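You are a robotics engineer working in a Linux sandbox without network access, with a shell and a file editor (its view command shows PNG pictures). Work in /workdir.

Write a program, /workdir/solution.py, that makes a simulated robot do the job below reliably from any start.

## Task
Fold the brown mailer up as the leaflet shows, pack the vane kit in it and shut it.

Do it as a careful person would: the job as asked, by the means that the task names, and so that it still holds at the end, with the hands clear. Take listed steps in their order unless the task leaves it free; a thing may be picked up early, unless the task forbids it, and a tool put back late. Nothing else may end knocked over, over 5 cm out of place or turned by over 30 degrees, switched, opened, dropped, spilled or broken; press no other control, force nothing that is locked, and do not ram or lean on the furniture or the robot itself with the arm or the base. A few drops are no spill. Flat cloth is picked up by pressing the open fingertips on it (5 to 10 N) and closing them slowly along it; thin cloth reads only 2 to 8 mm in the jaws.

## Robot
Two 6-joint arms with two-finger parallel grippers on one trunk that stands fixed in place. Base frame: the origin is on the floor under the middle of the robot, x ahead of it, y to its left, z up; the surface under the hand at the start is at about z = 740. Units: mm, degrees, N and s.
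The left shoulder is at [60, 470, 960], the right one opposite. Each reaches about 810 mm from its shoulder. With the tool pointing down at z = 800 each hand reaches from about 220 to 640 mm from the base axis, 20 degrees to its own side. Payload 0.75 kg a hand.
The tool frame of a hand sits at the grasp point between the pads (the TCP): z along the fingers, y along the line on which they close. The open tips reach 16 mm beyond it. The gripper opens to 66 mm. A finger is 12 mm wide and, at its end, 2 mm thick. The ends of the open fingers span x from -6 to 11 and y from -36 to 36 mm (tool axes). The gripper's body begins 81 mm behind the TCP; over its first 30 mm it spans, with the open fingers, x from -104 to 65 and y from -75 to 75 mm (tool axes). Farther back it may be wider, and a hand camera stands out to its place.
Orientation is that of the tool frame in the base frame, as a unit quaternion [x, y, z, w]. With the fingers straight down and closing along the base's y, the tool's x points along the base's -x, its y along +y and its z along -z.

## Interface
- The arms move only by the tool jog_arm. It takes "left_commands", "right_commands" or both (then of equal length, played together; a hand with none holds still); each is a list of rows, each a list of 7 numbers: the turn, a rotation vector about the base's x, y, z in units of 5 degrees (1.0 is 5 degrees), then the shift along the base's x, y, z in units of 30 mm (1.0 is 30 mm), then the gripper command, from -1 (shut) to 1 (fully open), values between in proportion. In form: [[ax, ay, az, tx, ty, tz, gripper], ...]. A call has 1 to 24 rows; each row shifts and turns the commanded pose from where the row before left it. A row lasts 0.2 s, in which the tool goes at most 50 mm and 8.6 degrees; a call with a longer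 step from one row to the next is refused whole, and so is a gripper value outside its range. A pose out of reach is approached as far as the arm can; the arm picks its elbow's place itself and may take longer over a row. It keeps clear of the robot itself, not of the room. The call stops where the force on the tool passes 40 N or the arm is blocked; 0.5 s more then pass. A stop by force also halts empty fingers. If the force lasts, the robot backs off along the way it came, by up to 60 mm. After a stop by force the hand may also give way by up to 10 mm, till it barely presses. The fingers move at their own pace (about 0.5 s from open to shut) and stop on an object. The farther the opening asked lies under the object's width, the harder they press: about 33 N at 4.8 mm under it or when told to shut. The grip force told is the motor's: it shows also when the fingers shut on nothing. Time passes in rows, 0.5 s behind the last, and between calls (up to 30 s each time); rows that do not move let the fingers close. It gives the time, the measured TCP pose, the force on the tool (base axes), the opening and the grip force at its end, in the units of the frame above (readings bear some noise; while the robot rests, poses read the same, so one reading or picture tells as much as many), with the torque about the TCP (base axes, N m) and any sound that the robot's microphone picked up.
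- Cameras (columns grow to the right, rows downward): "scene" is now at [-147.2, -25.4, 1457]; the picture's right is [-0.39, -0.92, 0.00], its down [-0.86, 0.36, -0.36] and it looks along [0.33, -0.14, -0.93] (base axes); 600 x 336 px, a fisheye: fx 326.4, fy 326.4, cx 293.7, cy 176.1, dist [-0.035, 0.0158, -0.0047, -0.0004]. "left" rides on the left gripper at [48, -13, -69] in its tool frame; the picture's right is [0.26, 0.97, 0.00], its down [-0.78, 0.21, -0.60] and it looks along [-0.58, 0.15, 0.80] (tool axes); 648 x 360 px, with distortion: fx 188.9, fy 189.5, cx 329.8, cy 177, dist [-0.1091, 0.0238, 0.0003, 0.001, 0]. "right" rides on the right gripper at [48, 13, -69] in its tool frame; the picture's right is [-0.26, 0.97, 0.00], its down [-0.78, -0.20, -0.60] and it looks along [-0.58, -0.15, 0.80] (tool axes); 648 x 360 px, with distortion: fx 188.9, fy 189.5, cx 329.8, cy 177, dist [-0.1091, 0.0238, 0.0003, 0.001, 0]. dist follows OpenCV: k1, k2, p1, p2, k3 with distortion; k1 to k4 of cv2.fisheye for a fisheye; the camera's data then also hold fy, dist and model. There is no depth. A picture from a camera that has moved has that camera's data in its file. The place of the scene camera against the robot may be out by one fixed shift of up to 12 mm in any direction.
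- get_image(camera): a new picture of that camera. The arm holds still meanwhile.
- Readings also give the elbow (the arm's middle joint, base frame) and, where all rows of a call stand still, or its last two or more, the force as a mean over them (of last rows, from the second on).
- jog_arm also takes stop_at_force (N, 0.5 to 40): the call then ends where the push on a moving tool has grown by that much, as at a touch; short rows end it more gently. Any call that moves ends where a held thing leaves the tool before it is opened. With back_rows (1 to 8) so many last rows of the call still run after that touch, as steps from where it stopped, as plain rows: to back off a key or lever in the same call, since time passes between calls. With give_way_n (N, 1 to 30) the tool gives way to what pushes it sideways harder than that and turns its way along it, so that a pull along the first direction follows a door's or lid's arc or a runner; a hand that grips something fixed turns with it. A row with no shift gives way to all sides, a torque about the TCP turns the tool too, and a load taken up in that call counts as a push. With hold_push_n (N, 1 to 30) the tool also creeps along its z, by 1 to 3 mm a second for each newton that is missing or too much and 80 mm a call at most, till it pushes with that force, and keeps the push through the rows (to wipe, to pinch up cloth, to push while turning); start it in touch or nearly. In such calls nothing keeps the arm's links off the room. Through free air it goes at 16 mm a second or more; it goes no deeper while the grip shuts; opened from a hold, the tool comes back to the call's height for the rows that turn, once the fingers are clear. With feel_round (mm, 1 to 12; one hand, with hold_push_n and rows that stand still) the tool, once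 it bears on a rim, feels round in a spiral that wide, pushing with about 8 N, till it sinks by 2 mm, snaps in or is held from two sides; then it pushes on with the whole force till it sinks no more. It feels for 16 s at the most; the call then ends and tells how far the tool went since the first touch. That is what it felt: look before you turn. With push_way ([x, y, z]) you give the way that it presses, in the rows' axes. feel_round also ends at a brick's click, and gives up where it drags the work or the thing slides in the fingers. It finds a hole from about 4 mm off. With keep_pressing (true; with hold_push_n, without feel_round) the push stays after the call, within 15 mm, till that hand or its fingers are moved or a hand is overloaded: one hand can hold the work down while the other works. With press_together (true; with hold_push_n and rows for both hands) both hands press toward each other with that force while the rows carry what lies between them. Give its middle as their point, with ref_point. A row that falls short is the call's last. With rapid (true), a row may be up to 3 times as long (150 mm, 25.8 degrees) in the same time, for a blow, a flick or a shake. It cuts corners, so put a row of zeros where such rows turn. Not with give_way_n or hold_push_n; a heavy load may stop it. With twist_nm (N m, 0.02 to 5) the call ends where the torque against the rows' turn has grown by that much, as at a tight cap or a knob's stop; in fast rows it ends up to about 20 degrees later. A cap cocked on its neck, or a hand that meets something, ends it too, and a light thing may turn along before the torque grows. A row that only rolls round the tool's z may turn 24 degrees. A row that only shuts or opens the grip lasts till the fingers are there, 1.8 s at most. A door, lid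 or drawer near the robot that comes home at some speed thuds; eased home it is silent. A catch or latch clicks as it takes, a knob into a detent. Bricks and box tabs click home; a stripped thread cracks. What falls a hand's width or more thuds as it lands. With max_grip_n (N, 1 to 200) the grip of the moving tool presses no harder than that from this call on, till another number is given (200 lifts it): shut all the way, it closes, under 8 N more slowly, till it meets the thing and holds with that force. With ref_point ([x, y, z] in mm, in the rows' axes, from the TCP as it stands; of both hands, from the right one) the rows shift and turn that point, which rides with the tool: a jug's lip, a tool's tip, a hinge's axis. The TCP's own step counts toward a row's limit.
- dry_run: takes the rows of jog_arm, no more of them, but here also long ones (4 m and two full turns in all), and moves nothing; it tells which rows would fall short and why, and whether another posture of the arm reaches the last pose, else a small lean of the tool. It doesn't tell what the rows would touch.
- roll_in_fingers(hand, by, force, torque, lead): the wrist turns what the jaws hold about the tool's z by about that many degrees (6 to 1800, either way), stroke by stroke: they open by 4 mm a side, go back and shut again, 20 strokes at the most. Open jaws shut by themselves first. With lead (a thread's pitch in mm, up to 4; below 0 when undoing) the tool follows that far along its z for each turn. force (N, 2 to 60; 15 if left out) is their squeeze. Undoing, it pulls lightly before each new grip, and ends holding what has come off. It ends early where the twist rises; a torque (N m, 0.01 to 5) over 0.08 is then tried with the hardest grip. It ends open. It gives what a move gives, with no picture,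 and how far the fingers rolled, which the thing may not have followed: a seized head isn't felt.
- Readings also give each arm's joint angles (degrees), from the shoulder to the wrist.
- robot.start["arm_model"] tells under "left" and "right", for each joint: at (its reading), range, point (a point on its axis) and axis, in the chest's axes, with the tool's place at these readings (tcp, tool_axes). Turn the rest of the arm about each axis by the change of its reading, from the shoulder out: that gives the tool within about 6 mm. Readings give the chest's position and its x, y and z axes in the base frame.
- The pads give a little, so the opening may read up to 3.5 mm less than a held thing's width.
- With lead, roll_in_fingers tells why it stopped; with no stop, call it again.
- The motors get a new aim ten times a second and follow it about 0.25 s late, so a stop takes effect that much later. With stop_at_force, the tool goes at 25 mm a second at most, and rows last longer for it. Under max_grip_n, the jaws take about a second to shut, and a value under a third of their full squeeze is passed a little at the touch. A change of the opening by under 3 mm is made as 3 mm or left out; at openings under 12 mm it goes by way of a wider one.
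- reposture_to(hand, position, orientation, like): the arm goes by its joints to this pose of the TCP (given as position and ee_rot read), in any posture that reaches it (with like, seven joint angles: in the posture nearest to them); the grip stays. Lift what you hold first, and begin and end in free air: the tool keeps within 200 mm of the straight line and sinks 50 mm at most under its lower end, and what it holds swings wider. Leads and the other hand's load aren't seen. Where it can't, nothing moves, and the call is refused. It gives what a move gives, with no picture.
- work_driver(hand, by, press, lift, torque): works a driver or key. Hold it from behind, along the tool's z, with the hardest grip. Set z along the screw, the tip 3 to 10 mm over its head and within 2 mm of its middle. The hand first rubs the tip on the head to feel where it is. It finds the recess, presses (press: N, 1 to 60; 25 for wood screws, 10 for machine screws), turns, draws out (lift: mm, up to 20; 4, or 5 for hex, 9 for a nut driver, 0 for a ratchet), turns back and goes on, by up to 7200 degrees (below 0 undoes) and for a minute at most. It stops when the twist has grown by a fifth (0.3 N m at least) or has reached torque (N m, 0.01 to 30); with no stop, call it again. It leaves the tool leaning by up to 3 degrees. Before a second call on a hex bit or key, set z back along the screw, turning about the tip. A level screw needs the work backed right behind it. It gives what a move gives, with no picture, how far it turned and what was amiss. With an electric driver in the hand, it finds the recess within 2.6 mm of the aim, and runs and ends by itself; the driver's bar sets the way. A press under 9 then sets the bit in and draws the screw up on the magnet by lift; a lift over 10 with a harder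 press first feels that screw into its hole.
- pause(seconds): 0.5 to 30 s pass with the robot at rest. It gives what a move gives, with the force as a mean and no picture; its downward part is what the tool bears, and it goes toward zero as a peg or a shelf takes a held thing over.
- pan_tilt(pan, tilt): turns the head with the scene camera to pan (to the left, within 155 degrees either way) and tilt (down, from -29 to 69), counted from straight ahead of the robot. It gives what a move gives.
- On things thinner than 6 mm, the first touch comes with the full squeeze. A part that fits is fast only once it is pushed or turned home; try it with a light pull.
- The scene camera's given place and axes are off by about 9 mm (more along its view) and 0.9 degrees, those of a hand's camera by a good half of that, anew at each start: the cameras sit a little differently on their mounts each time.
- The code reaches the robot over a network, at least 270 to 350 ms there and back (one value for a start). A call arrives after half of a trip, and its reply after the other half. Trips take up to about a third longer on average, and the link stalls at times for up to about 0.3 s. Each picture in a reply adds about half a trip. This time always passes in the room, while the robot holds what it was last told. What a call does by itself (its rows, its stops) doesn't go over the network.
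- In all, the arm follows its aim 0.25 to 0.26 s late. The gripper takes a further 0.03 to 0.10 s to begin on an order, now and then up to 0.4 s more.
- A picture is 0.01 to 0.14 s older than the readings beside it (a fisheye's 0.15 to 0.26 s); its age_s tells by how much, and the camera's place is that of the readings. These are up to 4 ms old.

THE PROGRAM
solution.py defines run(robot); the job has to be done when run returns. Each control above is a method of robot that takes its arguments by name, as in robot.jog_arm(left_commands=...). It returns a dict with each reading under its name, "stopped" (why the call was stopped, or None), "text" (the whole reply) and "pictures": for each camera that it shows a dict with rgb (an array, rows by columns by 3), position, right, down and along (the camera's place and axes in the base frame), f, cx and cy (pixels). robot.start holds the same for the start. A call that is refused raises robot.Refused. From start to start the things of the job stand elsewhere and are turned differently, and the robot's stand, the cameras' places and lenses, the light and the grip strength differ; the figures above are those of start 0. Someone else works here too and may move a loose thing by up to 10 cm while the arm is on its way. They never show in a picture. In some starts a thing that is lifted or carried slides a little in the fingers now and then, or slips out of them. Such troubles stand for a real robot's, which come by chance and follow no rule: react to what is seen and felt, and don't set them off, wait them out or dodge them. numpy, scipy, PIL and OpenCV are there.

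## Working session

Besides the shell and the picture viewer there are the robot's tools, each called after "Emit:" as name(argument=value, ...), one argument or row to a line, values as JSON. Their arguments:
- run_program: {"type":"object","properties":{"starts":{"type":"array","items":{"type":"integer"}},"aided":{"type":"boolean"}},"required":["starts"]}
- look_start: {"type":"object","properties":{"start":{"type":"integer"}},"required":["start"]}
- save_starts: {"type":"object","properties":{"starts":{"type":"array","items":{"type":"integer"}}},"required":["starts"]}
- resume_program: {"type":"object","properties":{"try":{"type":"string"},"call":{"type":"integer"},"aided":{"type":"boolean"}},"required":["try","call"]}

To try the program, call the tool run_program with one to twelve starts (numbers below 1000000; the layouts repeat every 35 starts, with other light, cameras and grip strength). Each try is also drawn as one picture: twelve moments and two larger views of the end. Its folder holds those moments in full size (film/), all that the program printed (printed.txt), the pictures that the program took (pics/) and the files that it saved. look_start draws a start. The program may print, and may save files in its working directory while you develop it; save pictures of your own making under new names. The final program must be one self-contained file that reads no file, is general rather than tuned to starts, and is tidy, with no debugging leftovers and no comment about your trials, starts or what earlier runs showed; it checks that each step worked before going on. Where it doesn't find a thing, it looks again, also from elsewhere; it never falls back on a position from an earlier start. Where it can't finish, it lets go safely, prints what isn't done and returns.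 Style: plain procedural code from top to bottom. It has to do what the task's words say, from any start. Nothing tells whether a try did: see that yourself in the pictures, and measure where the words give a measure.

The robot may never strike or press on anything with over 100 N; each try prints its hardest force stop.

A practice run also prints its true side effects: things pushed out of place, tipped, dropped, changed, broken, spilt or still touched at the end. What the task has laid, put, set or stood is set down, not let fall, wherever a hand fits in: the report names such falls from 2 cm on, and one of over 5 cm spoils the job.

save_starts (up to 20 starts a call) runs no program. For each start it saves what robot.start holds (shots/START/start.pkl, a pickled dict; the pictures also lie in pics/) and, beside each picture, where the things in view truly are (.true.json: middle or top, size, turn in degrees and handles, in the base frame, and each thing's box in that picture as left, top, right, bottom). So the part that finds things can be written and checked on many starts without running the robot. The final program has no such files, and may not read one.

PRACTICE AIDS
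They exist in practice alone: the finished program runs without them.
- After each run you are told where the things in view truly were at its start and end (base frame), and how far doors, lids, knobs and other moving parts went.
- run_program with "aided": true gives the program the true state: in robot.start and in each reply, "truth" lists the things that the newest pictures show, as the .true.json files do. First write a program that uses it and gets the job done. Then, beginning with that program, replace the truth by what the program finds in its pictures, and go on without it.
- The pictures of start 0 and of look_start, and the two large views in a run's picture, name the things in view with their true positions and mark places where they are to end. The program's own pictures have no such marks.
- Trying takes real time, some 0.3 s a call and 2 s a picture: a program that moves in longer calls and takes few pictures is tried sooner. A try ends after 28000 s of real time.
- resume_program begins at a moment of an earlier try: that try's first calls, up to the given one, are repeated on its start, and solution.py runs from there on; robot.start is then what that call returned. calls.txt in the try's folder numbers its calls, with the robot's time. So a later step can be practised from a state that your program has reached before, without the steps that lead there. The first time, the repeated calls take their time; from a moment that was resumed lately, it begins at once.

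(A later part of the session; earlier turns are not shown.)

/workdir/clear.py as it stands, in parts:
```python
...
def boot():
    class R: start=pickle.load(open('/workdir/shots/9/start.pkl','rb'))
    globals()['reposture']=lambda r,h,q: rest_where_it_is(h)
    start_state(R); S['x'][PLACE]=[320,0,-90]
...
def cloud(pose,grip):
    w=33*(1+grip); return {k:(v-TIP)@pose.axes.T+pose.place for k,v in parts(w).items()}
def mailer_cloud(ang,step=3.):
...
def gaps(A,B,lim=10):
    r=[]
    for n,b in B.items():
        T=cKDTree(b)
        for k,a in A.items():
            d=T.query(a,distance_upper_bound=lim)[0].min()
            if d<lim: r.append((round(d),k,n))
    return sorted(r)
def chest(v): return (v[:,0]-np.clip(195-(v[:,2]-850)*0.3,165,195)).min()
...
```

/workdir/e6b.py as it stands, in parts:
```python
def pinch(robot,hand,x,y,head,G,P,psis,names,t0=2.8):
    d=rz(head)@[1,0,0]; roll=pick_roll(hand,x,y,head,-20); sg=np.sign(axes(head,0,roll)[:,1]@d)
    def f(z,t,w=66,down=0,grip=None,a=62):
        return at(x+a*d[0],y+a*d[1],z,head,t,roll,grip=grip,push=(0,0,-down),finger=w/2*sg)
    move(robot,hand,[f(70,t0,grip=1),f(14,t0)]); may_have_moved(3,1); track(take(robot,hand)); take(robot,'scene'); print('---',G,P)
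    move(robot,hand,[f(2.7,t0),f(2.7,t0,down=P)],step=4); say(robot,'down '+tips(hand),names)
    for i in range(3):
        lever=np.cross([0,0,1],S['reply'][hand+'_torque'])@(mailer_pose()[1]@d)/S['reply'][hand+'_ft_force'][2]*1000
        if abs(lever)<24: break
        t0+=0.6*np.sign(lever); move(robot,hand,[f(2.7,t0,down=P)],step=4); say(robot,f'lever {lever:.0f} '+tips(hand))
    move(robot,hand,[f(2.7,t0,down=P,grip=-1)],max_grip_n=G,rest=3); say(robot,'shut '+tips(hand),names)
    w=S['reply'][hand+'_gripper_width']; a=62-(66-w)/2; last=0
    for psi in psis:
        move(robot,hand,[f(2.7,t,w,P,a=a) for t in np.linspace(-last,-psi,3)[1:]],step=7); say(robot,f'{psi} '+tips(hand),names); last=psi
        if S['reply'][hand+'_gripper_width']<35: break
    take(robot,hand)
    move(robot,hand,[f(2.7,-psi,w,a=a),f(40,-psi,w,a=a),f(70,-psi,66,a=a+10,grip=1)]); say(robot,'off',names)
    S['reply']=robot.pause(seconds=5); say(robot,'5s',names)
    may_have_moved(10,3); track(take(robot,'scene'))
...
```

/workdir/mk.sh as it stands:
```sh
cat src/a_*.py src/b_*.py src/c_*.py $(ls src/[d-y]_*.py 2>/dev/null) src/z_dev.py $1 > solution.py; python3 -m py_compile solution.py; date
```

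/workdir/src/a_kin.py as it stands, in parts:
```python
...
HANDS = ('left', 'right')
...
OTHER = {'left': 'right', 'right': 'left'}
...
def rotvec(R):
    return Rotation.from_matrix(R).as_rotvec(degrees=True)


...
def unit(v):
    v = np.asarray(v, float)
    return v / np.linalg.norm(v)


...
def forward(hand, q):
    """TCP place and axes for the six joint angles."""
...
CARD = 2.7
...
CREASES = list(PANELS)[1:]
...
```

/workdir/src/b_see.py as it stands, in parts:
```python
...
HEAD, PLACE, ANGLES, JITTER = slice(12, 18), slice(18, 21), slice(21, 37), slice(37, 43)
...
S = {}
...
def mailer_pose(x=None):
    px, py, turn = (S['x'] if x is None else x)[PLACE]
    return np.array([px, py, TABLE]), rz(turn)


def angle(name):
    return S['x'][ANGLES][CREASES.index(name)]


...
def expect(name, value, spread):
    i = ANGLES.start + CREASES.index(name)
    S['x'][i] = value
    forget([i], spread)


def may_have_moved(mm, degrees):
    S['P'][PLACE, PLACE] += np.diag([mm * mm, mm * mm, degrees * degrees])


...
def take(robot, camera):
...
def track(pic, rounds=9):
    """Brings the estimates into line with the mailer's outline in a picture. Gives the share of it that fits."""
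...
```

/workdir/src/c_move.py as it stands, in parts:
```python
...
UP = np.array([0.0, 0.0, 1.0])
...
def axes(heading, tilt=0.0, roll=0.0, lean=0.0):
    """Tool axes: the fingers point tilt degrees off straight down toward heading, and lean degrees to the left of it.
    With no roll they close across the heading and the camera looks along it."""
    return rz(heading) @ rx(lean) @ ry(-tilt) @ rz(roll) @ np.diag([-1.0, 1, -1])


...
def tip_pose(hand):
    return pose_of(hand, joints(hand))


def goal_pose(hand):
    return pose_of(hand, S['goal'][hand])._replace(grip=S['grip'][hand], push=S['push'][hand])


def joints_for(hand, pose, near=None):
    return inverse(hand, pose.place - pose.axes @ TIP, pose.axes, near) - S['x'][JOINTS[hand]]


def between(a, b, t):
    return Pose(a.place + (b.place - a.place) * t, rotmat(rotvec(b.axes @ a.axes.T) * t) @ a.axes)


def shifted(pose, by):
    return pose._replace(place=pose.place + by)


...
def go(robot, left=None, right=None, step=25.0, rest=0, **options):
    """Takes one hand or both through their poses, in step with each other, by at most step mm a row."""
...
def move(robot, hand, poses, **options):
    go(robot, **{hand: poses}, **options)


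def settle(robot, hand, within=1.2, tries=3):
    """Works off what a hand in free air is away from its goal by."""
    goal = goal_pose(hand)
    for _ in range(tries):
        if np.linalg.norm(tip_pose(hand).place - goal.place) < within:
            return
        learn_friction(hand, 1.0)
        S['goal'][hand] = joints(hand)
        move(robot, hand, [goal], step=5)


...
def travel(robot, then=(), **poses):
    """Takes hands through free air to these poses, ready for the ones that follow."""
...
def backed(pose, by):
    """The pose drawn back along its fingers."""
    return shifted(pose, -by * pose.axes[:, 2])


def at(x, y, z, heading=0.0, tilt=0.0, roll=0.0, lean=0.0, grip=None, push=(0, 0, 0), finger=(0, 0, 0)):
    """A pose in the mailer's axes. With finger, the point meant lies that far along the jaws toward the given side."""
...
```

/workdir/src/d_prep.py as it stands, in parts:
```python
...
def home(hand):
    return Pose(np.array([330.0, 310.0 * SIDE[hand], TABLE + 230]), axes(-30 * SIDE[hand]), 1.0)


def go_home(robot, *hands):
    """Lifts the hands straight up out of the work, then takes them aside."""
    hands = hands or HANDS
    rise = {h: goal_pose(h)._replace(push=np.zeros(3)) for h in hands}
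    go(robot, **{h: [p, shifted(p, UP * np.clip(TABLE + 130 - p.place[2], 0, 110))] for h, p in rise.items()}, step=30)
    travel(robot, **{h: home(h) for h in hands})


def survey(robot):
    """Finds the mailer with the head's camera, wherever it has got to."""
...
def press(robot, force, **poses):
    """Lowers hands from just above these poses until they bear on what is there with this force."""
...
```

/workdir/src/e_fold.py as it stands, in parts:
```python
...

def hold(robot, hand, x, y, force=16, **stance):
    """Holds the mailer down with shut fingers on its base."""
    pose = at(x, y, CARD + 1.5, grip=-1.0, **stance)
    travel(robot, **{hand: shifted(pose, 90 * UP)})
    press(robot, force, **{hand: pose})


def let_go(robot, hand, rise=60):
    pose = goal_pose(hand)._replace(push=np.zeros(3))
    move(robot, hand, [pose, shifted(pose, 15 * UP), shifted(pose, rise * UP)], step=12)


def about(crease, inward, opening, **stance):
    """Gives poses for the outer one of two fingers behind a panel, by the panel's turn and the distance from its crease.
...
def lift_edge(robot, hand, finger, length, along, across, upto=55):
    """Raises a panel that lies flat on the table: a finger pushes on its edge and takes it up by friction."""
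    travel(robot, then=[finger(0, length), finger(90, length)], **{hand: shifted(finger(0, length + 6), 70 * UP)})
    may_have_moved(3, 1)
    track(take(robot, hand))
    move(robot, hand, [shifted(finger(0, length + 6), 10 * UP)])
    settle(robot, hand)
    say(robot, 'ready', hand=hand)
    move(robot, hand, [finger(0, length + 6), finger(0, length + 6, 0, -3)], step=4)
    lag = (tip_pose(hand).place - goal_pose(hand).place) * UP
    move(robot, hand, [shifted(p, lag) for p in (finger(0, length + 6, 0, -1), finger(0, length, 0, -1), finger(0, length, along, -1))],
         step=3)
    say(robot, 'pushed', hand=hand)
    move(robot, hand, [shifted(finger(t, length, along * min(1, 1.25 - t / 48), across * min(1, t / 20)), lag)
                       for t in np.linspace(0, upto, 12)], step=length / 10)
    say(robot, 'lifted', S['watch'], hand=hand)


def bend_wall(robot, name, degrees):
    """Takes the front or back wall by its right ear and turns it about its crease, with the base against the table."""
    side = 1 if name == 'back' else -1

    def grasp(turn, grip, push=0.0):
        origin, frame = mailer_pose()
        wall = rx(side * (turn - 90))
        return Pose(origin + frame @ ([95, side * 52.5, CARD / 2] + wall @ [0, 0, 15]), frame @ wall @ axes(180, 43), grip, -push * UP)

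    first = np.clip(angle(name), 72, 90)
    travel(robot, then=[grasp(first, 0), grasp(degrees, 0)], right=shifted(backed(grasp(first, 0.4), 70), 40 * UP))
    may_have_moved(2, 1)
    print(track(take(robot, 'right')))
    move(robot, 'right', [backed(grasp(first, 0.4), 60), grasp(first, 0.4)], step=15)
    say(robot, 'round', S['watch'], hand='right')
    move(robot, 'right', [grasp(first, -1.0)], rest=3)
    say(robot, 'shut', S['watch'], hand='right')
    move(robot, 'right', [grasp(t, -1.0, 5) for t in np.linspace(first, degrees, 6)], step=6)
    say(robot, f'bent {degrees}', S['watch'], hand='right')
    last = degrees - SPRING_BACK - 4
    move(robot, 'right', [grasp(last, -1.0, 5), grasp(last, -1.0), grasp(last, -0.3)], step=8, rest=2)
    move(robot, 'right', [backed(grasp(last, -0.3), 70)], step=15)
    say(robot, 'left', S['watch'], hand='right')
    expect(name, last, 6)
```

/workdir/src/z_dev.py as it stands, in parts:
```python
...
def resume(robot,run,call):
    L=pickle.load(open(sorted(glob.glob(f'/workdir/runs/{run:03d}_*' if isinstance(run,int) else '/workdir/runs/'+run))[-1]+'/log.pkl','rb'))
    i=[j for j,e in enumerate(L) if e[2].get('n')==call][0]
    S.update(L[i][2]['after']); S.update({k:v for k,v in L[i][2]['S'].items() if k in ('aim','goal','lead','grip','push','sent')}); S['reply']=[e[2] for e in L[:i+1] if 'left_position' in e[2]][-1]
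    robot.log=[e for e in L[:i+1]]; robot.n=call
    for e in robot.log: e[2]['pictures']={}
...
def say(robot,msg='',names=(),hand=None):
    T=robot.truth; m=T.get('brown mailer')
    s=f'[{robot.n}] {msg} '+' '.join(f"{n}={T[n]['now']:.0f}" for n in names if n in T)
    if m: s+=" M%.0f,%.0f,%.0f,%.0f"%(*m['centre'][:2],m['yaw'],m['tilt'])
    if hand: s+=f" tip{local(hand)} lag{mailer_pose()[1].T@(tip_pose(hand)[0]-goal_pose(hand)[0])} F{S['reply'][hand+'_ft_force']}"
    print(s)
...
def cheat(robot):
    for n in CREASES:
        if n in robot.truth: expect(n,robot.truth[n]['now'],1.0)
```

Emit:
run_program(
  starts=[9],
  aided=true,
)

```text
start 9: the program ran to its end; ended at 216 s after 118 calls; force stops 0; side effects: none; picture: runs/026_start9/film.png
truly, at the start (base frame, mm): brown mailer middle [349.0, 27.0, 741.0], turned -67.0 degrees; vane kit middle [481.0, -197.0, 753.0], turned -141.0 degrees; brown mailer inside top [352.0, 29.0, 743.0], turned -67.0 degrees; brown mailer right front ear middle [319.0, -102.0, 741.0], turned to -0.0 degrees (shut 90.0, open 0.0); brown mailer left outer wall middle [304.0, 133.0, 741.0], turned to -0.0 degrees (shut 90.0, open 0.0); brown mailer left wall top middle [292.0, 160.0, 741.0], turned to 0.0 degrees (shut 90.0, open 0.0); brown mailer left back ear middle [378.0, 156.0, 741.0], turned to 0.0 degrees (shut 90.0, open 0.0); brown mailer left inner wall middle [281.0, 187.0, 741.0], turned to 0.0 degrees (shut 90.0, open 0.0); brown mailer right wall top middle [405.0, -106.0, 741.0], turned to 0.0 degrees (shut 90.0, open 0.0); brown mailer right inner wall middle [416.0, -133.0, 741.0], turned to 0.0 degrees (shut 90.0, open 0.0); brown mailer right outer wall middle [393.0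, -79.0, 741.0], turned to -0.0 degrees (shut 90.0, open 0.0); brown mailer left front ear middle [235.0, 96.0, 741.0], turned to -0.0 degrees (shut 90.0, open 0.0); brown mailer back wall middle [422.0, 58.0, 741.0], turned to -0.0 degrees (shut 90.0, open 0.0); brown mailer front wall middle [276.0, -4.0, 741.0], turned to 0.0 degrees (shut 90.0, open 0.0); brown mailer left lid wing middle [456.0, 177.0, 741.0], turned to 0.0 degrees (shut 90.0, open 0.0); brown mailer right back ear middle [462.0, -42.0, 741.0], turned to 0.0 degrees (shut 90.0, open 0.0)
truly, at the end (base frame, mm): brown mailer middle [322.0, -2.0, 742.0], turned -90.0 degrees; vane kit middle [476.0, -335.0, 753.0], turned -155.0 degrees; brown mailer inside top [326.0, -2.0, 743.0], turned -90.0 degrees; brown mailer right inner wall middle [323.0, -176.0, 742.0], turned to 0.1 degrees (shut 90.0, open 0.0); brown mailer left inner wall middle [321.0, 172.0, 742.0], turned to 0.1 degrees (shut 90.0, open 0.0); brown mailer right wall top middle [323.0, -147.0, 742.0], turned to -0.1 degrees (shut 90.0, open 0.0); brown mailer left wall top middle [321.0, 143.0, 742.0], turned to -0.1 degrees (shut 90.0, open 0.0); brown mailer right outer wall middle [323.0, -117.0, 742.0], turned to 0.0 degrees (shut 90.0, open 0.0); brown mailer left outer wall middle [322.0, 113.0, 742.0], turned to 0.0 degrees (shut 90.0, open 0.0); brown mailer right back ear middle [400.0, -109.0, 742.0], turned to 0.0 degrees (shut 90.0, open 0.0); brown mailer right front ear middle [245.0, -110.0, 742.0], turned to 0.0 degrees (shut 90.0, open 0.0); brown mailer left back ear middle [399.0, 106.0, 742.0], turned to 0.0 degrees (shut 90.0, open 0.0); brown mailer left front ear middle [244.0, 105.0, 742.0], turned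 to 0.0 degrees (shut 90.0, open 0.0); brown mailer right lid wing middle [480.0, -97.0, 742.0], turned to 0.0 degrees (shut 90.0, open 0.0); brown mailer left lid wing middle [479.0, 95.0, 742.0], turned to 0.0 degrees (shut 90.0, open 0.0); brown mailer back wall middle [401.0, -2.0, 742.0], turned to -0.0 degrees (shut 90.0, open 0.0)
truly, parts that move: brown mailer right front ear turns from 90 (shut) to 0 (open) degrees: -0 at the start, -0 to -0 on the way, 0 at the end; brown mailer left outer wall turns from 90 (shut) to 0 (open) degrees: -0 at the start, -0 to -0 on the way, 0 at the end; brown mailer left wall top turns from 90 (shut) to 0 (open) degrees: 0 at the start, -0.1 to 0 on the way, -0.1 at the end; brown mailer left back ear turns from 90 (shut) to 0 (open) degrees: 0 at the start, 0 to 0 on the way, 0 at the end; brown mailer left inner wall turns from 90 (shut) to 0 (open) degrees: 0 at the start, 0 to 0.2 on the way, 0.1 at the end; brown mailer right wall top turns from 90 (shut) to 0 (open) degrees: 0 at the start, -0.1 to 0 on the way, -0.1 at the end; brown mailer right inner wall turns from 90 (shut) to 0 (open) degrees: 0 at the start, 0 to 0.2 on the way, 0.1 at the end; brown mailer right outer wall turns from 90 (shut) to 0 (open) degrees: -0 at the start, -0 to -0 on the way, 0 at the end
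[6] found [355.5  29.7 -66.8]  M349,27,-67,0
[15] cal [349.   28.3 -67.7]  M349,27,-67,0
[28] kit [476.0, -335.0, 753.0]  M349,27,-67,0
[29] off [-30.1 -28.7 -22.5]  M349,27,-67,0
[38] off [-6.8  0.3 -4.4]  M325,-2,-85,0
[47] off [-3.4  1.2  0.1]  M322,-2,-90,0
[59] cal [322.   -1.4 -90.2] [-0.  -0.7  1.1 -0.2 -1.9 -3.9 -1.4 -0.3 -0.   3.5  1.7  0.7] t=97.6  M322,-2,-90,0
left [-1.5 -0.  -1.3] [-0.9 -0.7 -1.2] [-0.7 -1.4 -0.1] [-0.7 -0.  -1.1]
right [-0.4  1.5  0.4] [0.3 0.6 0. ] [-0.5  0.6 -0.5] [-1.1 -2.1 -1.6]
left [-0.4  0.2  0.7] [-1.  -0.6 -1.1] [-1.5  0.2 -1.2] [ 0.6  0.8 -0.8]
right [ 0.6 -0.2  0.4] [ 0.4  0.5 -0.2] [-0.2 -1.2 -1.6] [-0.5 -1.4 -1.6]
left [-0.7 -1.3  0.1] [-1.3  0.5 -1.4] [ 0.5 -0.1 -0.7] [ 0.1 -0.1  0.1]
right [-0.6 -0.1  1. ] [-1.1  1.  -1.7] [-2.  -1.  -2.2] [-1.4 -0.5 -1. ]
left [0.4 0.1 0.2] [0.4 0.1 0.2] [0.4 0.1 0.2] [0.4 0.1 0.2]
right [-1.1 -0.1 -1.9] [ 0.   0.4 -1.8] [ 0.   0.2 -1.7] [ 0.4  0.2 -0.3]
```

```bash
cd /workdir && sed -i 's/def settle(robot, hand, within=1.2, tries=3)/def settle(robot, hand, within=2.2, tries=2)/' src/c_move.py && python3 - <<'EOF'
s=open('src/e_fold.py').read()
old=s[s.index('    move(robot, hand, [finger(0, length + 6), finger(0, length + 6, 0, -3)]'):s.index("    say(robot, 'lifted'")]
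new='''    move(robot, hand, [finger(0, length + 6), finger(0, length + 6, 0, -3)], step=4)
    lag = (tip_pose(hand).place - goal_pose(hand).place) * UP
    holder = goal_pose(OTHER[hand])
    braced = holder._replace(push=holder.push - 0.5 * finger(0, length, along).push)
    way = [finger(0, length + 6, 0, -1), finger(0, length, 0, -1), finger(0, length, along, -1)]
    go(robot, step=3, **{hand: [shifted(p, lag) for p in way], OTHER[hand]: [holder, holder, braced]})
    say(robot, 'pushed', hand=hand)
    inward = unit(finger(0, length, along).push)
    lag = lag + inward * np.clip((tip_pose(hand).place - way[-1].place) @ inward, -5, 5)
    move(robot, hand, [shifted(way[-1], lag)], step=3)
    say(robot, 'pushed', hand=hand)
    for t in np.arange(10, upto + 1, 10):
        move(robot, hand, [shifted(finger(u, length, along, across * min(1, u / 20)), lag) for u in (t - 5, t)], step=length / 10)
        say(robot, f'{t}', S['watch'], hand=hand)
    go(robot, step=8, **{hand: [shifted(finger(upto, length + 14), lag)], OTHER[hand]: [holder]})
'''
s=s.replace(old,new)
open('src/e_fold.py','w').write(s)
EOF
cat > e10.py <<'EOF'
def main(robot):
    resume(robot,"026_start9",59); W=S['watch']=['back','lid','right wing']
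    hold(robot,'left',20,-20,heading=0,tilt=25); say(robot,'hold',hand='left')
    f=about((90,52.5,3),(0,-1),66,heading=160.5,tilt=30,lean=8)
    lift_edge(robot,'right',f,143.5,7,2,80)
    h=goal_pose('left'); o,M=mailer_pose(); d=np.array([375-o[0],0,0]); S['x'][PLACE]+=d
    move(robot,'right',[backed(goal_pose('right'),70)])
    go(robot,left=[shifted(h,d)._replace(push=h.push+[4,0,0]),shifted(h,d)],right=[home('right')],step=12); say(robot,'dragged',W,'left')
    let_go(robot,'left'); go_home(robot)
    take(robot,'scene'); cheat(robot); survey(robot); print(S['x'][PLACE],angle('back'),angle('lid'))
    W=S['watch']=['front']
    hold(robot,'left',10,-5,19,heading=0,tilt=28,roll=0); say(robot,'hold',hand='left')
    f=about((28,-52.5,3),(0,1),66,heading=180,tilt=32,lean=-7)
    lift_edge(robot,'right',f,53,11,5,80)
    let_go(robot,'left'); go_home(robot)
    take(robot,'scene'); cheat(robot); survey(robot); print(S['x'][PLACE],angle('front'),angle('back'),angle('lid'))
EOF
sh mk.sh e10.py
```

```text
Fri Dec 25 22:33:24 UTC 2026
```

Emit:
resume_program(
  try="026_start9",
  call=59,
  aided=true,
)

```text
start 9: the program ran to its end; ended at 156 s after 30 calls; force stops 1, the hardest at 40 N; side effects: none; picture: runs/027_start9/film.png
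truly, at the start (base frame, mm): brown mailer middle [349.0, 27.0, 741.0], turned -67.0 degrees; vane kit middle [481.0, -197.0, 753.0], turned -141.0 degrees; brown mailer inside top [352.0, 29.0, 743.0], turned -67.0 degrees; brown mailer right front ear middle [319.0, -102.0, 741.0], turned to -0.0 degrees (shut 90.0, open 0.0); brown mailer left outer wall middle [304.0, 133.0, 741.0], turned to -0.0 degrees (shut 90.0, open 0.0); brown mailer left wall top middle [292.0, 160.0, 741.0], turned to 0.0 degrees (shut 90.0, open 0.0); brown mailer left back ear middle [378.0, 156.0, 741.0], turned to 0.0 degrees (shut 90.0, open 0.0); brown mailer left inner wall middle [281.0, 187.0, 741.0], turned to 0.0 degrees (shut 90.0, open 0.0); brown mailer right wall top middle [405.0, -106.0, 741.0], turned to 0.0 degrees (shut 90.0, open 0.0); brown mailer right inner wall middle [416.0, -133.0, 741.0], turned to 0.0 degrees (shut 90.0, open 0.0); brown mailer right outer wall middle [393.0, -79.0, 741.0], turned to -0.0 degrees (shut 90.0, open 0.0); brown mailer left front ear middle [235.0, 96.0, 741.0], turned to -0.0 degrees (shut 90.0, open 0.0); brown mailer back wall middle [422.0, 58.0, 741.0], turned to -0.0 degrees (shut 90.0, open 0.0); brown mailer front wall middle [276.0, -4.0, 741.0], turned to 0.0 degrees (shut 90.0, open 0.0); brown mailer left lid wing middle [456.0, 177.0, 741.0], turned to 0.0 degrees (shut 90.0, open 0.0); brown mailer right back ear middle [462.0, -42.0, 741.0], turned to 0.0 degrees (shut 90.0, open 0.0)
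truly, at the end (base frame, mm): brown mailer middle [373.0, -9.0, 742.0], turned -90.0 degrees; vane kit middle [476.0, -335.0, 753.0], turned -155.0 degrees; brown mailer inside top [377.0, -9.0, 743.0], turned -90.0 degrees; brown mailer front wall middle [295.0, -9.0, 742.0], turned to 0.2 degrees (shut 90.0, open 0.0); brown mailer back wall middle [452.0, -9.0, 742.0], turned to -0.1 degrees (shut 90.0, open 0.0); brown mailer right front ear middle [295.0, -117.0, 742.0], turned to 0.0 degrees (shut 90.0, open 0.0); brown mailer right outer wall middle [373.0, -124.0, 742.0], turned to 0.2 degrees (shut 90.0, open 0.0); brown mailer left outer wall middle [374.0, 106.0, 742.0], turned to 0.2 degrees (shut 90.0, open 0.0); brown mailer left front ear middle [296.0, 99.0, 742.0], turned to 0.0 degrees (shut 90.0, open 0.0); brown mailer right back ear middle [451.0, -117.0, 742.0], turned to 0.1 degrees (shut 90.0, open 0.0); brown mailer left back ear middle [451.0, 99.0, 742.0], turned to 0.0 degrees (shut 90.0, open 0.0); brown mailer right wall top middle [373.0, -154.0, 742.0], turned to -0.1 degrees (shut 90.0, open 0.0); brown mailer left wall top middle [374.0, 136.0, 742.0], turned to -0.1 degrees (shut 90.0, open 0.0); brown mailer lid middle [528.0, -9.0, 755.0], turned to 15.0 degrees (shut 90.0, open 0.0); brown mailer right inner wall middle [373.0, -183.0, 742.0], turned to 0.1 degrees (shut 90.0, open 0.0); brown mailer left inner wall middle [374.0, 165.0, 742.0], turned to 0.1 degrees (shut 90.0, open 0.0)
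truly, parts that move: brown mailer right front ear turns from 90 (shut) to 0 (open) degrees: -0 at the start, -0 to -0 on the way, 0 at the end; brown mailer left outer wall turns from 90 (shut) to 0 (open) degrees: -0 at the start, -0 to 0.2 on the way, 0.2 at the end; brown mailer left wall top turns from 90 (shut) to 0 (open) degrees: 0 at the start, -0.1 to 0 on the way, -0.1 at the end; brown mailer left back ear turns from 90 (shut) to 0 (open) degrees: 0 at the start, 0 to 0 on the way, 0 at the end; brown mailer left inner wall turns from 90 (shut) to 0 (open) degrees: 0 at the start, 0 to 0.2 on the way, 0.1 at the end; brown mailer right wall top turns from 90 (shut) to 0 (open) degrees: 0 at the start, -0.1 to 0 on the way, -0.1 at the end; brown mailer right inner wall turns from 90 (shut) to 0 (open) degrees: 0 at the start, 0 to 0.2 on the way, 0.1 at the end; brown mailer right outer wall turns from 90 (shut) to 0 (open) degrees: -0 at the start, -0 to 0.3 on the way, 0.2 at the end
[62] hold  M323,-4,-90,0 tip[ 22.4 -20.8   8.9] lag[ 2.4 -0.8  4.7] F[-2.4, 5.8, 18.4]
[66] ready  M323,-4,-90,0 tip[ 79.7 170.8  15.6] lag[ 0.6 -0.4 -2. ] F[-1.1, -1.3, 0.2]
[68] pushed  M324,-4,-90,0 tip[ 79.  165.4   9.4] lag[-0.   0.2  0.1] F[12.9, 2.1, 1.9]
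[69] pushed  M323,-5,-90,0 tip[ 79.6 165.    9.4] lag[ 0.5 -0.5  0.1] F[6.9, -1.8, -1.0]
[70] 10 back=4 lid=4 right wing=2 M323,-5,-90,0 tip[ 81.4 162.2  27.8] lag[ 2.3 -1.1 -6.4] F[13.6, 0.7, -2.7]
[71] 20 back=10 lid=11 right wing=5 M323,-5,-90,0 tip[ 81.9 156.4  51.5] lag[ 2.8 -0.3 -6.9] F[12.9, 0.8, -1.2]
[72] 30 back=14 lid=20 right wing=7 M323,-5,-90,0 tip[ 82.  145.2  74.4] lag[ 2.9 -1.  -6.7] F[11.7, 1.0, -0.2]
[73] 40 back=9 lid=44 right wing=7 M323,-5,-90,0 tip[ 82.  125.8  91.2] lag[  2.9  -6.1 -10.4] F[7.6, -0.6, -0.3]
[74] 50 back=-0 lid=14 right wing=0 M323,-5,-90,0 tip[ 77.1 100.  101.8] lag[ -2.  -14.2 -17.4] F[4.2, 4.1, -2.0]
[75] 60 back=-0 lid=14 right wing=0 M323,-5,-90,0 tip[ 77.9  81.2 115.9] lag[ -1.2 -12.4 -17.7] F[5.1, 4.3, -0.6]
[76] 70 back=-0 lid=14 right wing=0 M323,-5,-90,0 tip[ 79.5  60.2 127.1] lag[  0.4 -10.8 -17.1] F[4.1, 2.8, -1.1]
[77] 80 back=-0 lid=14 right wing=0 M323,-5,-90,0 tip[ 80.9  37.8 134.7] lag[  1.8  -9.  -16. ] F[3.9, 2.6, -0.7]
[78] lifted back=-0 lid=14 right wing=0 M323,-5,-90,0 tip[ 80.1  47.7 161.4] lag[ 1.  -1.6 -3.1] F[-0.4, 1.1, -2.9]
[80] dragged back=-0 lid=15 right wing=0 M370,-8,-90,0 tip[ 23.1 -23.4   8.9] lag[ 3.8 -2.7  4.6] F[-3.4, 2.5, 15.5]
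[370.8  -5.6 -90.8] 0.016659953023309797 14.656344471109438
[88] hold  M372,-10,-90,0 tip[12.4 -4.5  8.6] lag[2.4 0.5 4.4] F[-7.1, 9.3, 20.5]
TROUBLE stopped in row 14 (left hand): the force on the tool passed its limit at 40 N (the readings are from after the stop) (hand on the other arm); the commanded pose is now the measured one
```

```bash
cd /workdir && cat > fake.py <<'EOF'
"""python3 fake.py eN.py [x0]: plays main() on a perfect robot, and lists the tightest spots between say() marks."""
import sys,glob
from clear import *
import clear
G=clear.__dict__
for f in sorted(glob.glob('/workdir/src/[d-y]_*.py')): exec(open(f).read(),G)
exec(open(sys.argv[1]).read(),G)
worst={}
def note(k,v,what=''):
    if v<worst.get(k,(1e9,))[0]: worst[k]=(v,what)
def inspect(moving):
    C={h:cloud(goal_pose(h),S['grip'][h]) for h in HANDS}
    M=mailer_cloud(dict(zip(CREASES,S['x'][ANGLES])),4.)
    M={n:v for n,v in M.items() if v[:,2].max()>746}
    g=gaps({k:v[::2] for k,v in C['left'].items()},C['right'],40) if np.linalg.norm(goal_pose('left').place-goal_pose('right').place)<350 else []
    if g: note('hands',g[0][0],g[0][1]+'/'+g[0][2])
    for h in moving:
        q=S['goal'][h]; p,_=forward(h,q)
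        note(h[0]+'.joint',min(175-abs(q[3]),175-abs(q[5]),126-q[4],q[4]+105,3*(70-q[1]),2*(q[2]-2)),str(q.round().astype(int)))
        note(h[0]+'.sing',abs(q[4])*1.5)
        for k,v in C[h].items():
            note(h[0]+'.chest',chest(v)+15,k)
            if k not in('tip','finger'): note(h[0]+'.table',v[:,2].min()-742+5,k)
        g=gaps({k:v[::2] for k,v in C[h].items() if k not in('tip','finger')},M,20)
        if g: note(h[0]+'.box',g[0][0]+5,g[0][1]+'/'+g[0][2])
def go(robot,left=None,right=None,step=25.,rest=0,**o):
    paths={h:[goal_pose(h)]+list(p) for h,p in zip(HANDS,(left,right)) if p}
    for i in range(1,max(len(p) for p in paths.values())):
        legs={h:(p[min(i,len(p))-1],p[min(i,len(p)-1)]) for h,p in paths.items()}
        n=1+int(max(max(np.linalg.norm(b.place-a.place)/20,np.linalg.norm(rotvec(b.axes@a.axes.T))/8) for a,b in legs.values()))
        for t in np.arange(1,n+1)/n:
            for h,(a,b) in legs.items():
                want=between(a,b,t); S['goal'][h]=joints_for(h,want,S['goal'][h]); S['push'][h]=b.push
                if np.linalg.norm(goal_pose(h).place-want.place)>1: note(h[0]+'.reach',-1)
                if b.grip is not None: S['grip'][h]=b.grip if a.grip is None else a.grip+(b.grip-a.grip)*t
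            inspect(paths)
    S['reply']=dict(S['reply'])
    for h in paths: S['reply'][h+'_ft_force']=-S['push'][h]*1.8; S['reply'][h+'_gripper_width']=33*(1+S['grip'][h])
def reposture(robot,hand,q):
    a=S['goal'][hand].copy(); print('   reposture',hand,q.round())
    for t in np.linspace(0,1,12): S['goal'][hand]=a+(q-a)*t; inspect([hand])
    worst.pop(hand[0]+'.sing',None)
def say(robot,msg='',names=(),hand=None):
    s=' '.join(f'{k}={v:.0f}{w and ":"+w}' for k,(v,w) in worst.items() if v<(35 if k=='hands' else 20))
    if s: print(f'{msg[:20]:20s}',s)
    worst.clear()
def resume(robot,run,call,**ang):
    for h in HANDS: S['goal'][h]=joints_for(h,home(h))
    S['x'][PLACE]=[float(sys.argv[2]) if len(sys.argv)>2 else 320,0,-90]
    for k,v in G.get('FAKE',{}).items():
        for c in CREASES:
            if c==k or c.endswith(' '+k) and k not in('front','back'): expect(c,v,1)
nop=lambda *a,**k: 1.0
class R:
    truth={}; n=0
    def __getattr__(s,n): return lambda **k: S['reply']
G.update(go=go,reposture=reposture,say=say,resume=resume,take=nop,track=nop,survey=nop,cheat=nop,settle=nop,measure=nop,joints=lambda h:S['goal'][h],print=lambda *a:0)
G['main'](R()); say(None,'end')
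EOF
python3 - <<'EOF'
s=open('/workdir/src/e_fold.py').read()
old=s[s.index('def hold('):s.index('def bend_wall')]
new='''def hold(robot, hand, x, y, force=18, **stance):
    """Holds the mailer down with shut fingers."""
    pose = at(x, y, CARD + 1.5, grip=-1.0, **stance)
    travel(robot, then=[pose], **{hand: shifted(pose, 90 * UP)})
    press(robot, force, **{hand: pose})


def let_go(robot, hand, rise=60):
    pose = goal_pose(hand)._replace(push=np.zeros(3))
    move(robot, hand, [pose, shifted(pose, 15 * UP), shifted(pose, rise * UP)], step=12)


def about(crease, inward, opening, **stance):
    """Gives poses for the outer one of two fingers behind a panel, by the panel's turn and the distance from its crease.
    The finger may push along the panel, toward the crease, and across it."""
    inward = np.array([*inward, 0.0])

    def pose(turn, radius, along=0.0, across=0.0, aside=(0, 0, 0), **changes):
        c, s = np.cos(np.radians(turn)), np.sin(np.radians(turn))
        out, on = s * UP - c * inward, c * UP + s * inward
        return at(*(crease + radius * out + aside), grip=opening / 33 - 1, push=across * on - along * out,
                  finger=-opening / 2 * inward, **{**stance, **changes})

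    return pose


def lift_edge(robot, hand, finger, length, along, across, upto, aside=(0, 0, 0)):
    """Raises a panel that lies flat on the table: a finger pushes on its edge and takes it up by friction.
    The finger may come down aside of its place, where there is more room."""
    start = finger(0, length + 6, aside=aside)
    travel(robot, then=[start, finger(upto, length)], **{hand: shifted(backed(start, 50), 25 * UP)})
    may_have_moved(3, 1)
    track(take(robot, hand))
    start = finger(0, length + 6, aside=aside)
    move(robot, hand, [shifted(start, 10 * UP)])
    settle(robot, hand)
    say(robot, 'ready', hand=hand)
    move(robot, hand, [start, start._replace(push=-3 * UP)], step=4)
    lag = (tip_pose(hand).place - start.place) * UP
    holder = goal_pose(OTHER[hand])
    way = [finger(0, length + 6, 0, -1, aside), finger(0, length, 2, -1, aside), finger(0, length, 2, -1), finger(0, length, along, -1)]
    braced = holder._replace(push=holder.push - 0.5 * way[-1].push * [1, 1, 0])
    go(robot, step=3, **{hand: [shifted(p, lag) for p in way], OTHER[hand]: [holder] * 3 + [braced]})
    say(robot, 'pushed', hand=hand)
    inward = unit(finger(0, length, along).push)
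    lag = lag + inward * np.clip((tip_pose(hand).place - way[-1].place) @ inward, -5, 5)
    move(robot, hand, [shifted(way[-1], lag)], step=3)
    for t in np.arange(10, upto + 1, 10):
        move(robot, hand, [shifted(finger(u, length, along, across * min(1, u / 20)), lag) for u in (t - 5, t)], step=length / 10)
        say(robot, f'{t}', S['watch'], hand=hand)
    free = shifted(finger(upto, length + 3), lag)
    go(robot, step=8, **{hand: [free, shifted(free, 15 * UP)], OTHER[hand]: [holder]})
    say(robot, 'lifted', S['watch'], hand=hand)


'''
s=s.replace(old,new)
open('/workdir/src/e_fold.py','w').write(s)
EOF
cat > e10.py <<'EOF'
def main(robot):
    resume(robot,"026_start9",59); W=S['watch']=['back','lid','right back ear']
    hold(robot,'left',92,-15,heading=0,tilt=40,roll=90); say(robot,'hold',hand='left')
    f=about((86,52.5,3),(0,-1),40,heading=180,tilt=38,lean=8)
    lift_edge(robot,'right',f,50.6,11,5,50,aside=(12,0,0)); expect('back',27,5)
    move(robot,'right',[backed(goal_pose('right'),80)])
    let_go(robot,'left'); hold(robot,'left',15,-12,heading=0,tilt=42); say(robot,'hold2',W,hand='left')
    take(robot,'scene'); cheat(robot); W=S['watch']=['back','lid','right wing']
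    f=about((98,52.5,0),(0,-1),66,heading=180,tilt=53)
    a=angle('back')-13
    travel(robot,then=[f(a,120),f(90,120)],right=f(a+15,120,aside=(60,0,0)))
    move(robot,'right',[f(a,120,aside=(45,0,0)),f(a,120,aside=(12,0,0))],step=15); say(robot,'under',W,'right')
    for t in (a+15,50,70,88):
        move(robot,'right',[f(t,120,0,2)],step=12); say(robot,f'{t}',W,'right')
    move(robot,'right',[f(45,120),f(40,120,aside=(70,0,0))],step=20); say(robot,'off',W,'right'); expect('back',53,8)
    h=goal_pose('left'); o,M=mailer_pose(); d=np.array([378-o[0],0,0]); S['x'][PLACE]+=d
    go(robot,left=[shifted(h,d)._replace(push=h.push+[4,0,0]),shifted(h,d)],right=[home('right')],step=12); say(robot,'dragged',W,'left')
    may_have_moved(6,2); take(robot,'scene'); cheat(robot)
    W=S['watch']=['front']
    f=about((42,-52.5,3),(0,1),66,heading=180,tilt=42,lean=-7)
    lift_edge(robot,'right',f,53,11,5,80); expect('front',58,8)
    move(robot,'right',[backed(goal_pose('right'),60)])
    let_go(robot,'left'); go_home(robot)
    take(robot,'scene'); cheat(robot); survey(robot); say(robot,f"{S['x'][PLACE]} {angle('front'):.1f} {angle('back'):.1f} {angle('lid'):.1f}",['front','back','lid'])
    if min(angle('front'),angle('back'))<40: return
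    for n in ('front','back'):
        S['watch']=[n,f'right {n} ear']
        bend_wall(robot,n,112); go_home(robot,'right')
        take(robot,'scene'); cheat(robot); survey(robot); say(robot,f"{S['x'][PLACE]} {angle('front'):.1f} {angle('back'):.1f} {angle('lid'):.1f}",['front','back','lid'])
EOF
time python3 fake.py e10.py
```

```text
Traceback (most recent call last):
  File "/workdir/fake.py", line 58, in <module>
    G['main'](R()); say(None,'end')
    ~~~~~~~~~^^^^^
  File "<string>", line 2, in main
  File "/workdir/fake.py", line 48, in resume
    for h in HANDS: S['goal'][h]=joints_for(h,home(h))
                                              ^^^^
NameError: name 'home' is not defined

real	0m0.663s
user	0m0.656s
sys	0m0.094s
```

```bash
cd /workdir && ls && wc -l src/* && cat mk.sh && cat src/a_kin.py
```

```text
__pycache__
cam.py
clear.py
d1.py
d2.py
dev.py
e1.py
e10.py
e11.py
e2.py
e3.py
e4.py
e5.py
e6.py
e6b.py
e7.py
e8.py
e9.py
ecommon.py
em.py
fake.py
fit0.py
fit1.py
kin.py
lagv.py
lg.py
mk.sh
mont.py
pics
runs
servo.py
servo2.py
shots
solution.py
src
start0
stiff.py
t1.py
t_blank.py
t_kit.py
tips.py
tips2.py
top.py
v
  154 src/a_kin.py
  302 src/b_see.py
  191 src/c_move.py
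  135 src/d_prep.py
   87 src/e_fold.py
   43 src/z_dev.py
  912 total
cat src/a_*.py src/b_*.py src/c_*.py $(ls src/[d-y]_*.py 2>/dev/null) src/z_dev.py $1 > solution.py; python3 -m py_compile solution.py; date
from collections import namedtuple

import numpy as np
import cv2
from scipy.ndimage import map_coordinates
from scipy.optimize import least_squares
from scipy.spatial.transform import Rotation

# ---------------------------------------------------------------- geometry

TABLE = 740.0
HANDS = ('left', 'right')
SIDE = {'left': 1.0, 'right': -1.0}
OTHER = {'left': 'right', 'right': 'left'}
SENSE = {'left': np.array([-1, 1, 1, -1, 1, -1]), 'right': np.ones(6)}
UPPER_ARM, ELBOW_OFFSET, FOREARM, WRIST_TO_TCP = 300.0, 59.55, 300.0, 199.8
FLANGE = np.array([[0, 0, 1.0], [0, 1, 0], [-1, 0, 0]])
TIP = np.array([3.0, 0.0, 16.0])


def rx(a):
    c, s = np.cos(np.radians(a)), np.sin(np.radians(a))
    return np.array([[1, 0, 0], [0, c, -s], [0, s, c]])


def ry(a):
    c, s = np.cos(np.radians(a)), np.sin(np.radians(a))
    return np.array([[c, 0, s], [0, 1, 0], [-s, 0, c]])


def rz(a):
    c, s = np.cos(np.radians(a)), np.sin(np.radians(a))
    return np.array([[c, -s, 0], [s, c, 0], [0, 0, 1]])


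def rotvec(R):
    return Rotation.from_matrix(R).as_rotvec(degrees=True)


def rotmat(v):
    return cv2.Rodrigues(np.radians(np.asarray(v, float)))[0]


def unit(v):
    v = np.asarray(v, float)
    return v / np.linalg.norm(v)


def wrap(a, span=360.0):
    return (a + span / 2) % span - span / 2


def shoulder(hand):
    return np.array([60.0, 470.0 * SIDE[hand], 960.0])


def forward(hand, q):
    """TCP place and axes for the six joint angles."""
    R = rz(q[0]) @ ry(q[1])
    p = shoulder(hand) + R @ [ELBOW_OFFSET, 0, UPPER_ARM]
    R = R @ ry(q[2] - 90)
    p = p + R @ [FOREARM, 0, 0]
    R = R @ rx(q[3]) @ ry(q[4])
    return p + R @ [WRIST_TO_TCP, 0, 0], R @ rx(q[5]) @ FLANGE


def inverse(hand, p, R, near=None):
    """Joint angles for a TCP pose, elbow up, with the wrist bent forward or else as near as may be to given angles."""
    w = p - WRIST_TO_TCP * R[:, 2] - shoulder(hand)
    flat, far = np.hypot(w[0], w[1]), np.linalg.norm(w)
    upper = np.hypot(UPPER_ARM, ELBOW_OFFSET)
    skew = np.arctan2(ELBOW_OFFSET, UPPER_ARM)
    at_shoulder = np.arccos(np.clip((upper**2 + far**2 - FOREARM**2) / (2 * upper * far), -1, 1))
    at_elbow = np.arccos(np.clip((upper**2 + FOREARM**2 - far**2) / (2 * upper * FOREARM), -1, 1))
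    arm = np.degrees([np.arctan2(w[1], w[0]), np.pi / 2 - np.arctan2(w[2], flat) - at_shoulder - skew,
                      np.pi - at_elbow + skew])
    M = (rz(arm[0]) @ ry(arm[1] + arm[2] - 90)).T @ R @ FLANGE.T
    wrist = np.degrees([np.arctan2(M[1, 0], -M[2, 0]), np.arccos(np.clip(M[0, 0], -1, 1)),
                        np.arctan2(M[0, 1], M[0, 2])])
    if near is not None:
        turns = [wrap(w - near[3:]) for w in (wrist, wrist * [1, -1, 1] + [180, 0, 180])]
        wrist = near[3:] + min(turns, key=np.linalg.norm)
    return np.r_[arm, wrist]


# ---------------------------------------------------------------- the mailer
# Its own axes: x to the right along the front wall, y toward the lid, z up, origin under the base's middle.

CARD = 2.7


def mailer_panels():
    """name -> (parent, point on the crease, axis of the crease, outline of the flat panel)"""
    def mirrored(half):
        return half + [(-x, y) for x, y in half[::-1]]

    panels = {
        'base': (None, (0, 0), (1, 0), mirrored([(88.3, -52.5), (88.3, 52.5)])),
        'front': ('base', (0, -52.5), (-1, 0),
                  mirrored([(4, -95.5), (9, -100), (11, -105.4), (84.9, -105.4), (84.9, -52.5)])),
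        'back': ('base', (0, 52.5), (1, 0), mirrored([(84.9, 52.5), (84.9, 105.4)])),
        'lid': ('back', (0, 105.4), (1, 0), mirrored([(77.1, 105.4), (77.1, 207)])),
        'tuck': ('lid', (0, 207), (1, 0), mirrored([(72, 207), (72, 233), (70.2, 241.3), (64.3, 249.3), (54.3, 253.5)])),
    }
    ear = [(84.9, 55.5), (129.5, 55.5), (132.4, 58.3), (132.4, 88), (107, 102.3), (84.9, 103.3)]
    right = {
        'outer': ('base', 88.3, [(88.3, -54), (141.3, -54), (141.3, 54), (88.3, 54)]),
        'top': ('outer', 141.3, [(141.3, -50), (148.2, -49.8), (148.2, 49.8), (141.3, 50)]),
        'inner': ('top', 148.2, [(148.2, -49.8), (198.6, -46.6), (198.6, -36.5), (200.3, -35.5), (200.3, -20), (198.6, -19),
                                 (198.6, 19), (200.3, 20), (200.3, 35.5), (198.6, 36.5), (198.6, 46.6), (148.2, 49.8)]),
        'front ear': ('front', 84.9, [(x, -y) for x, y in ear[::-1]]),
        'back ear': ('back', 84.9, ear),
        'wing': ('lid', 77.1, [(77.1, 107.5), (83, 108.8), (95.3, 116.5), (106.6, 128.4), (120.2, 150.3), (120.2, 185.2),
                               (77.1, 200.5)]),
    }
    for side, s in (('left', -1), ('right', 1)):
        for name, (parent, x, outline) in right.items():
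            parent = f'{side} {parent}' if parent in right else parent
            panels[f'{side} {name}'] = (parent, (s * x, 0), (0, -s), [(s * u, v) for u, v in outline[::s]])
    return panels


PANELS = mailer_panels()
CREASES = list(PANELS)[1:]


def panel_frames(angles):
    """name -> (R, t) that take a point of the flat blank to its folded place."""
    frames = {'base': (np.eye(3), np.zeros(3))}
    for name, angle in zip(CREASES, angles):
        parent, point, axis, _ = PANELS[name]
        pivot = np.array([*point, CARD / 2])
        turn = rotmat(np.array([*axis, 0.0]) * angle)
        R, t = frames[parent]
        frames[name] = (R @ turn, R @ (pivot - turn @ pivot) + t)
    return frames


def outline_samples(step=4.0):
    """Points along every panel's rim: panel number, flat place, outward direction, and whether it is clear of corners."""
    rows = []
    for k, (_, _, _, outline) in enumerate(PANELS.values()):
        corners = np.array(outline, float)
        for a, b in zip(corners, np.roll(corners, -1, 0)):
            length = np.linalg.norm(b - a)
            n = int(np.ceil(length / step))
            for i in range(n):
                rows.append([k, *(a + (b - a) * i / n), (b[1] - a[1]) / length, (a[0] - b[0]) / length, i > 0])
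    rows = np.array(rows)
    return rows[:, 0].astype(int), rows[:, 1:3], rows[:, 3:5], rows[:, 5] > 0


RIM_PANEL, RIM_PLACE, RIM_OUT, RIM_PLAIN = outline_samples()
```

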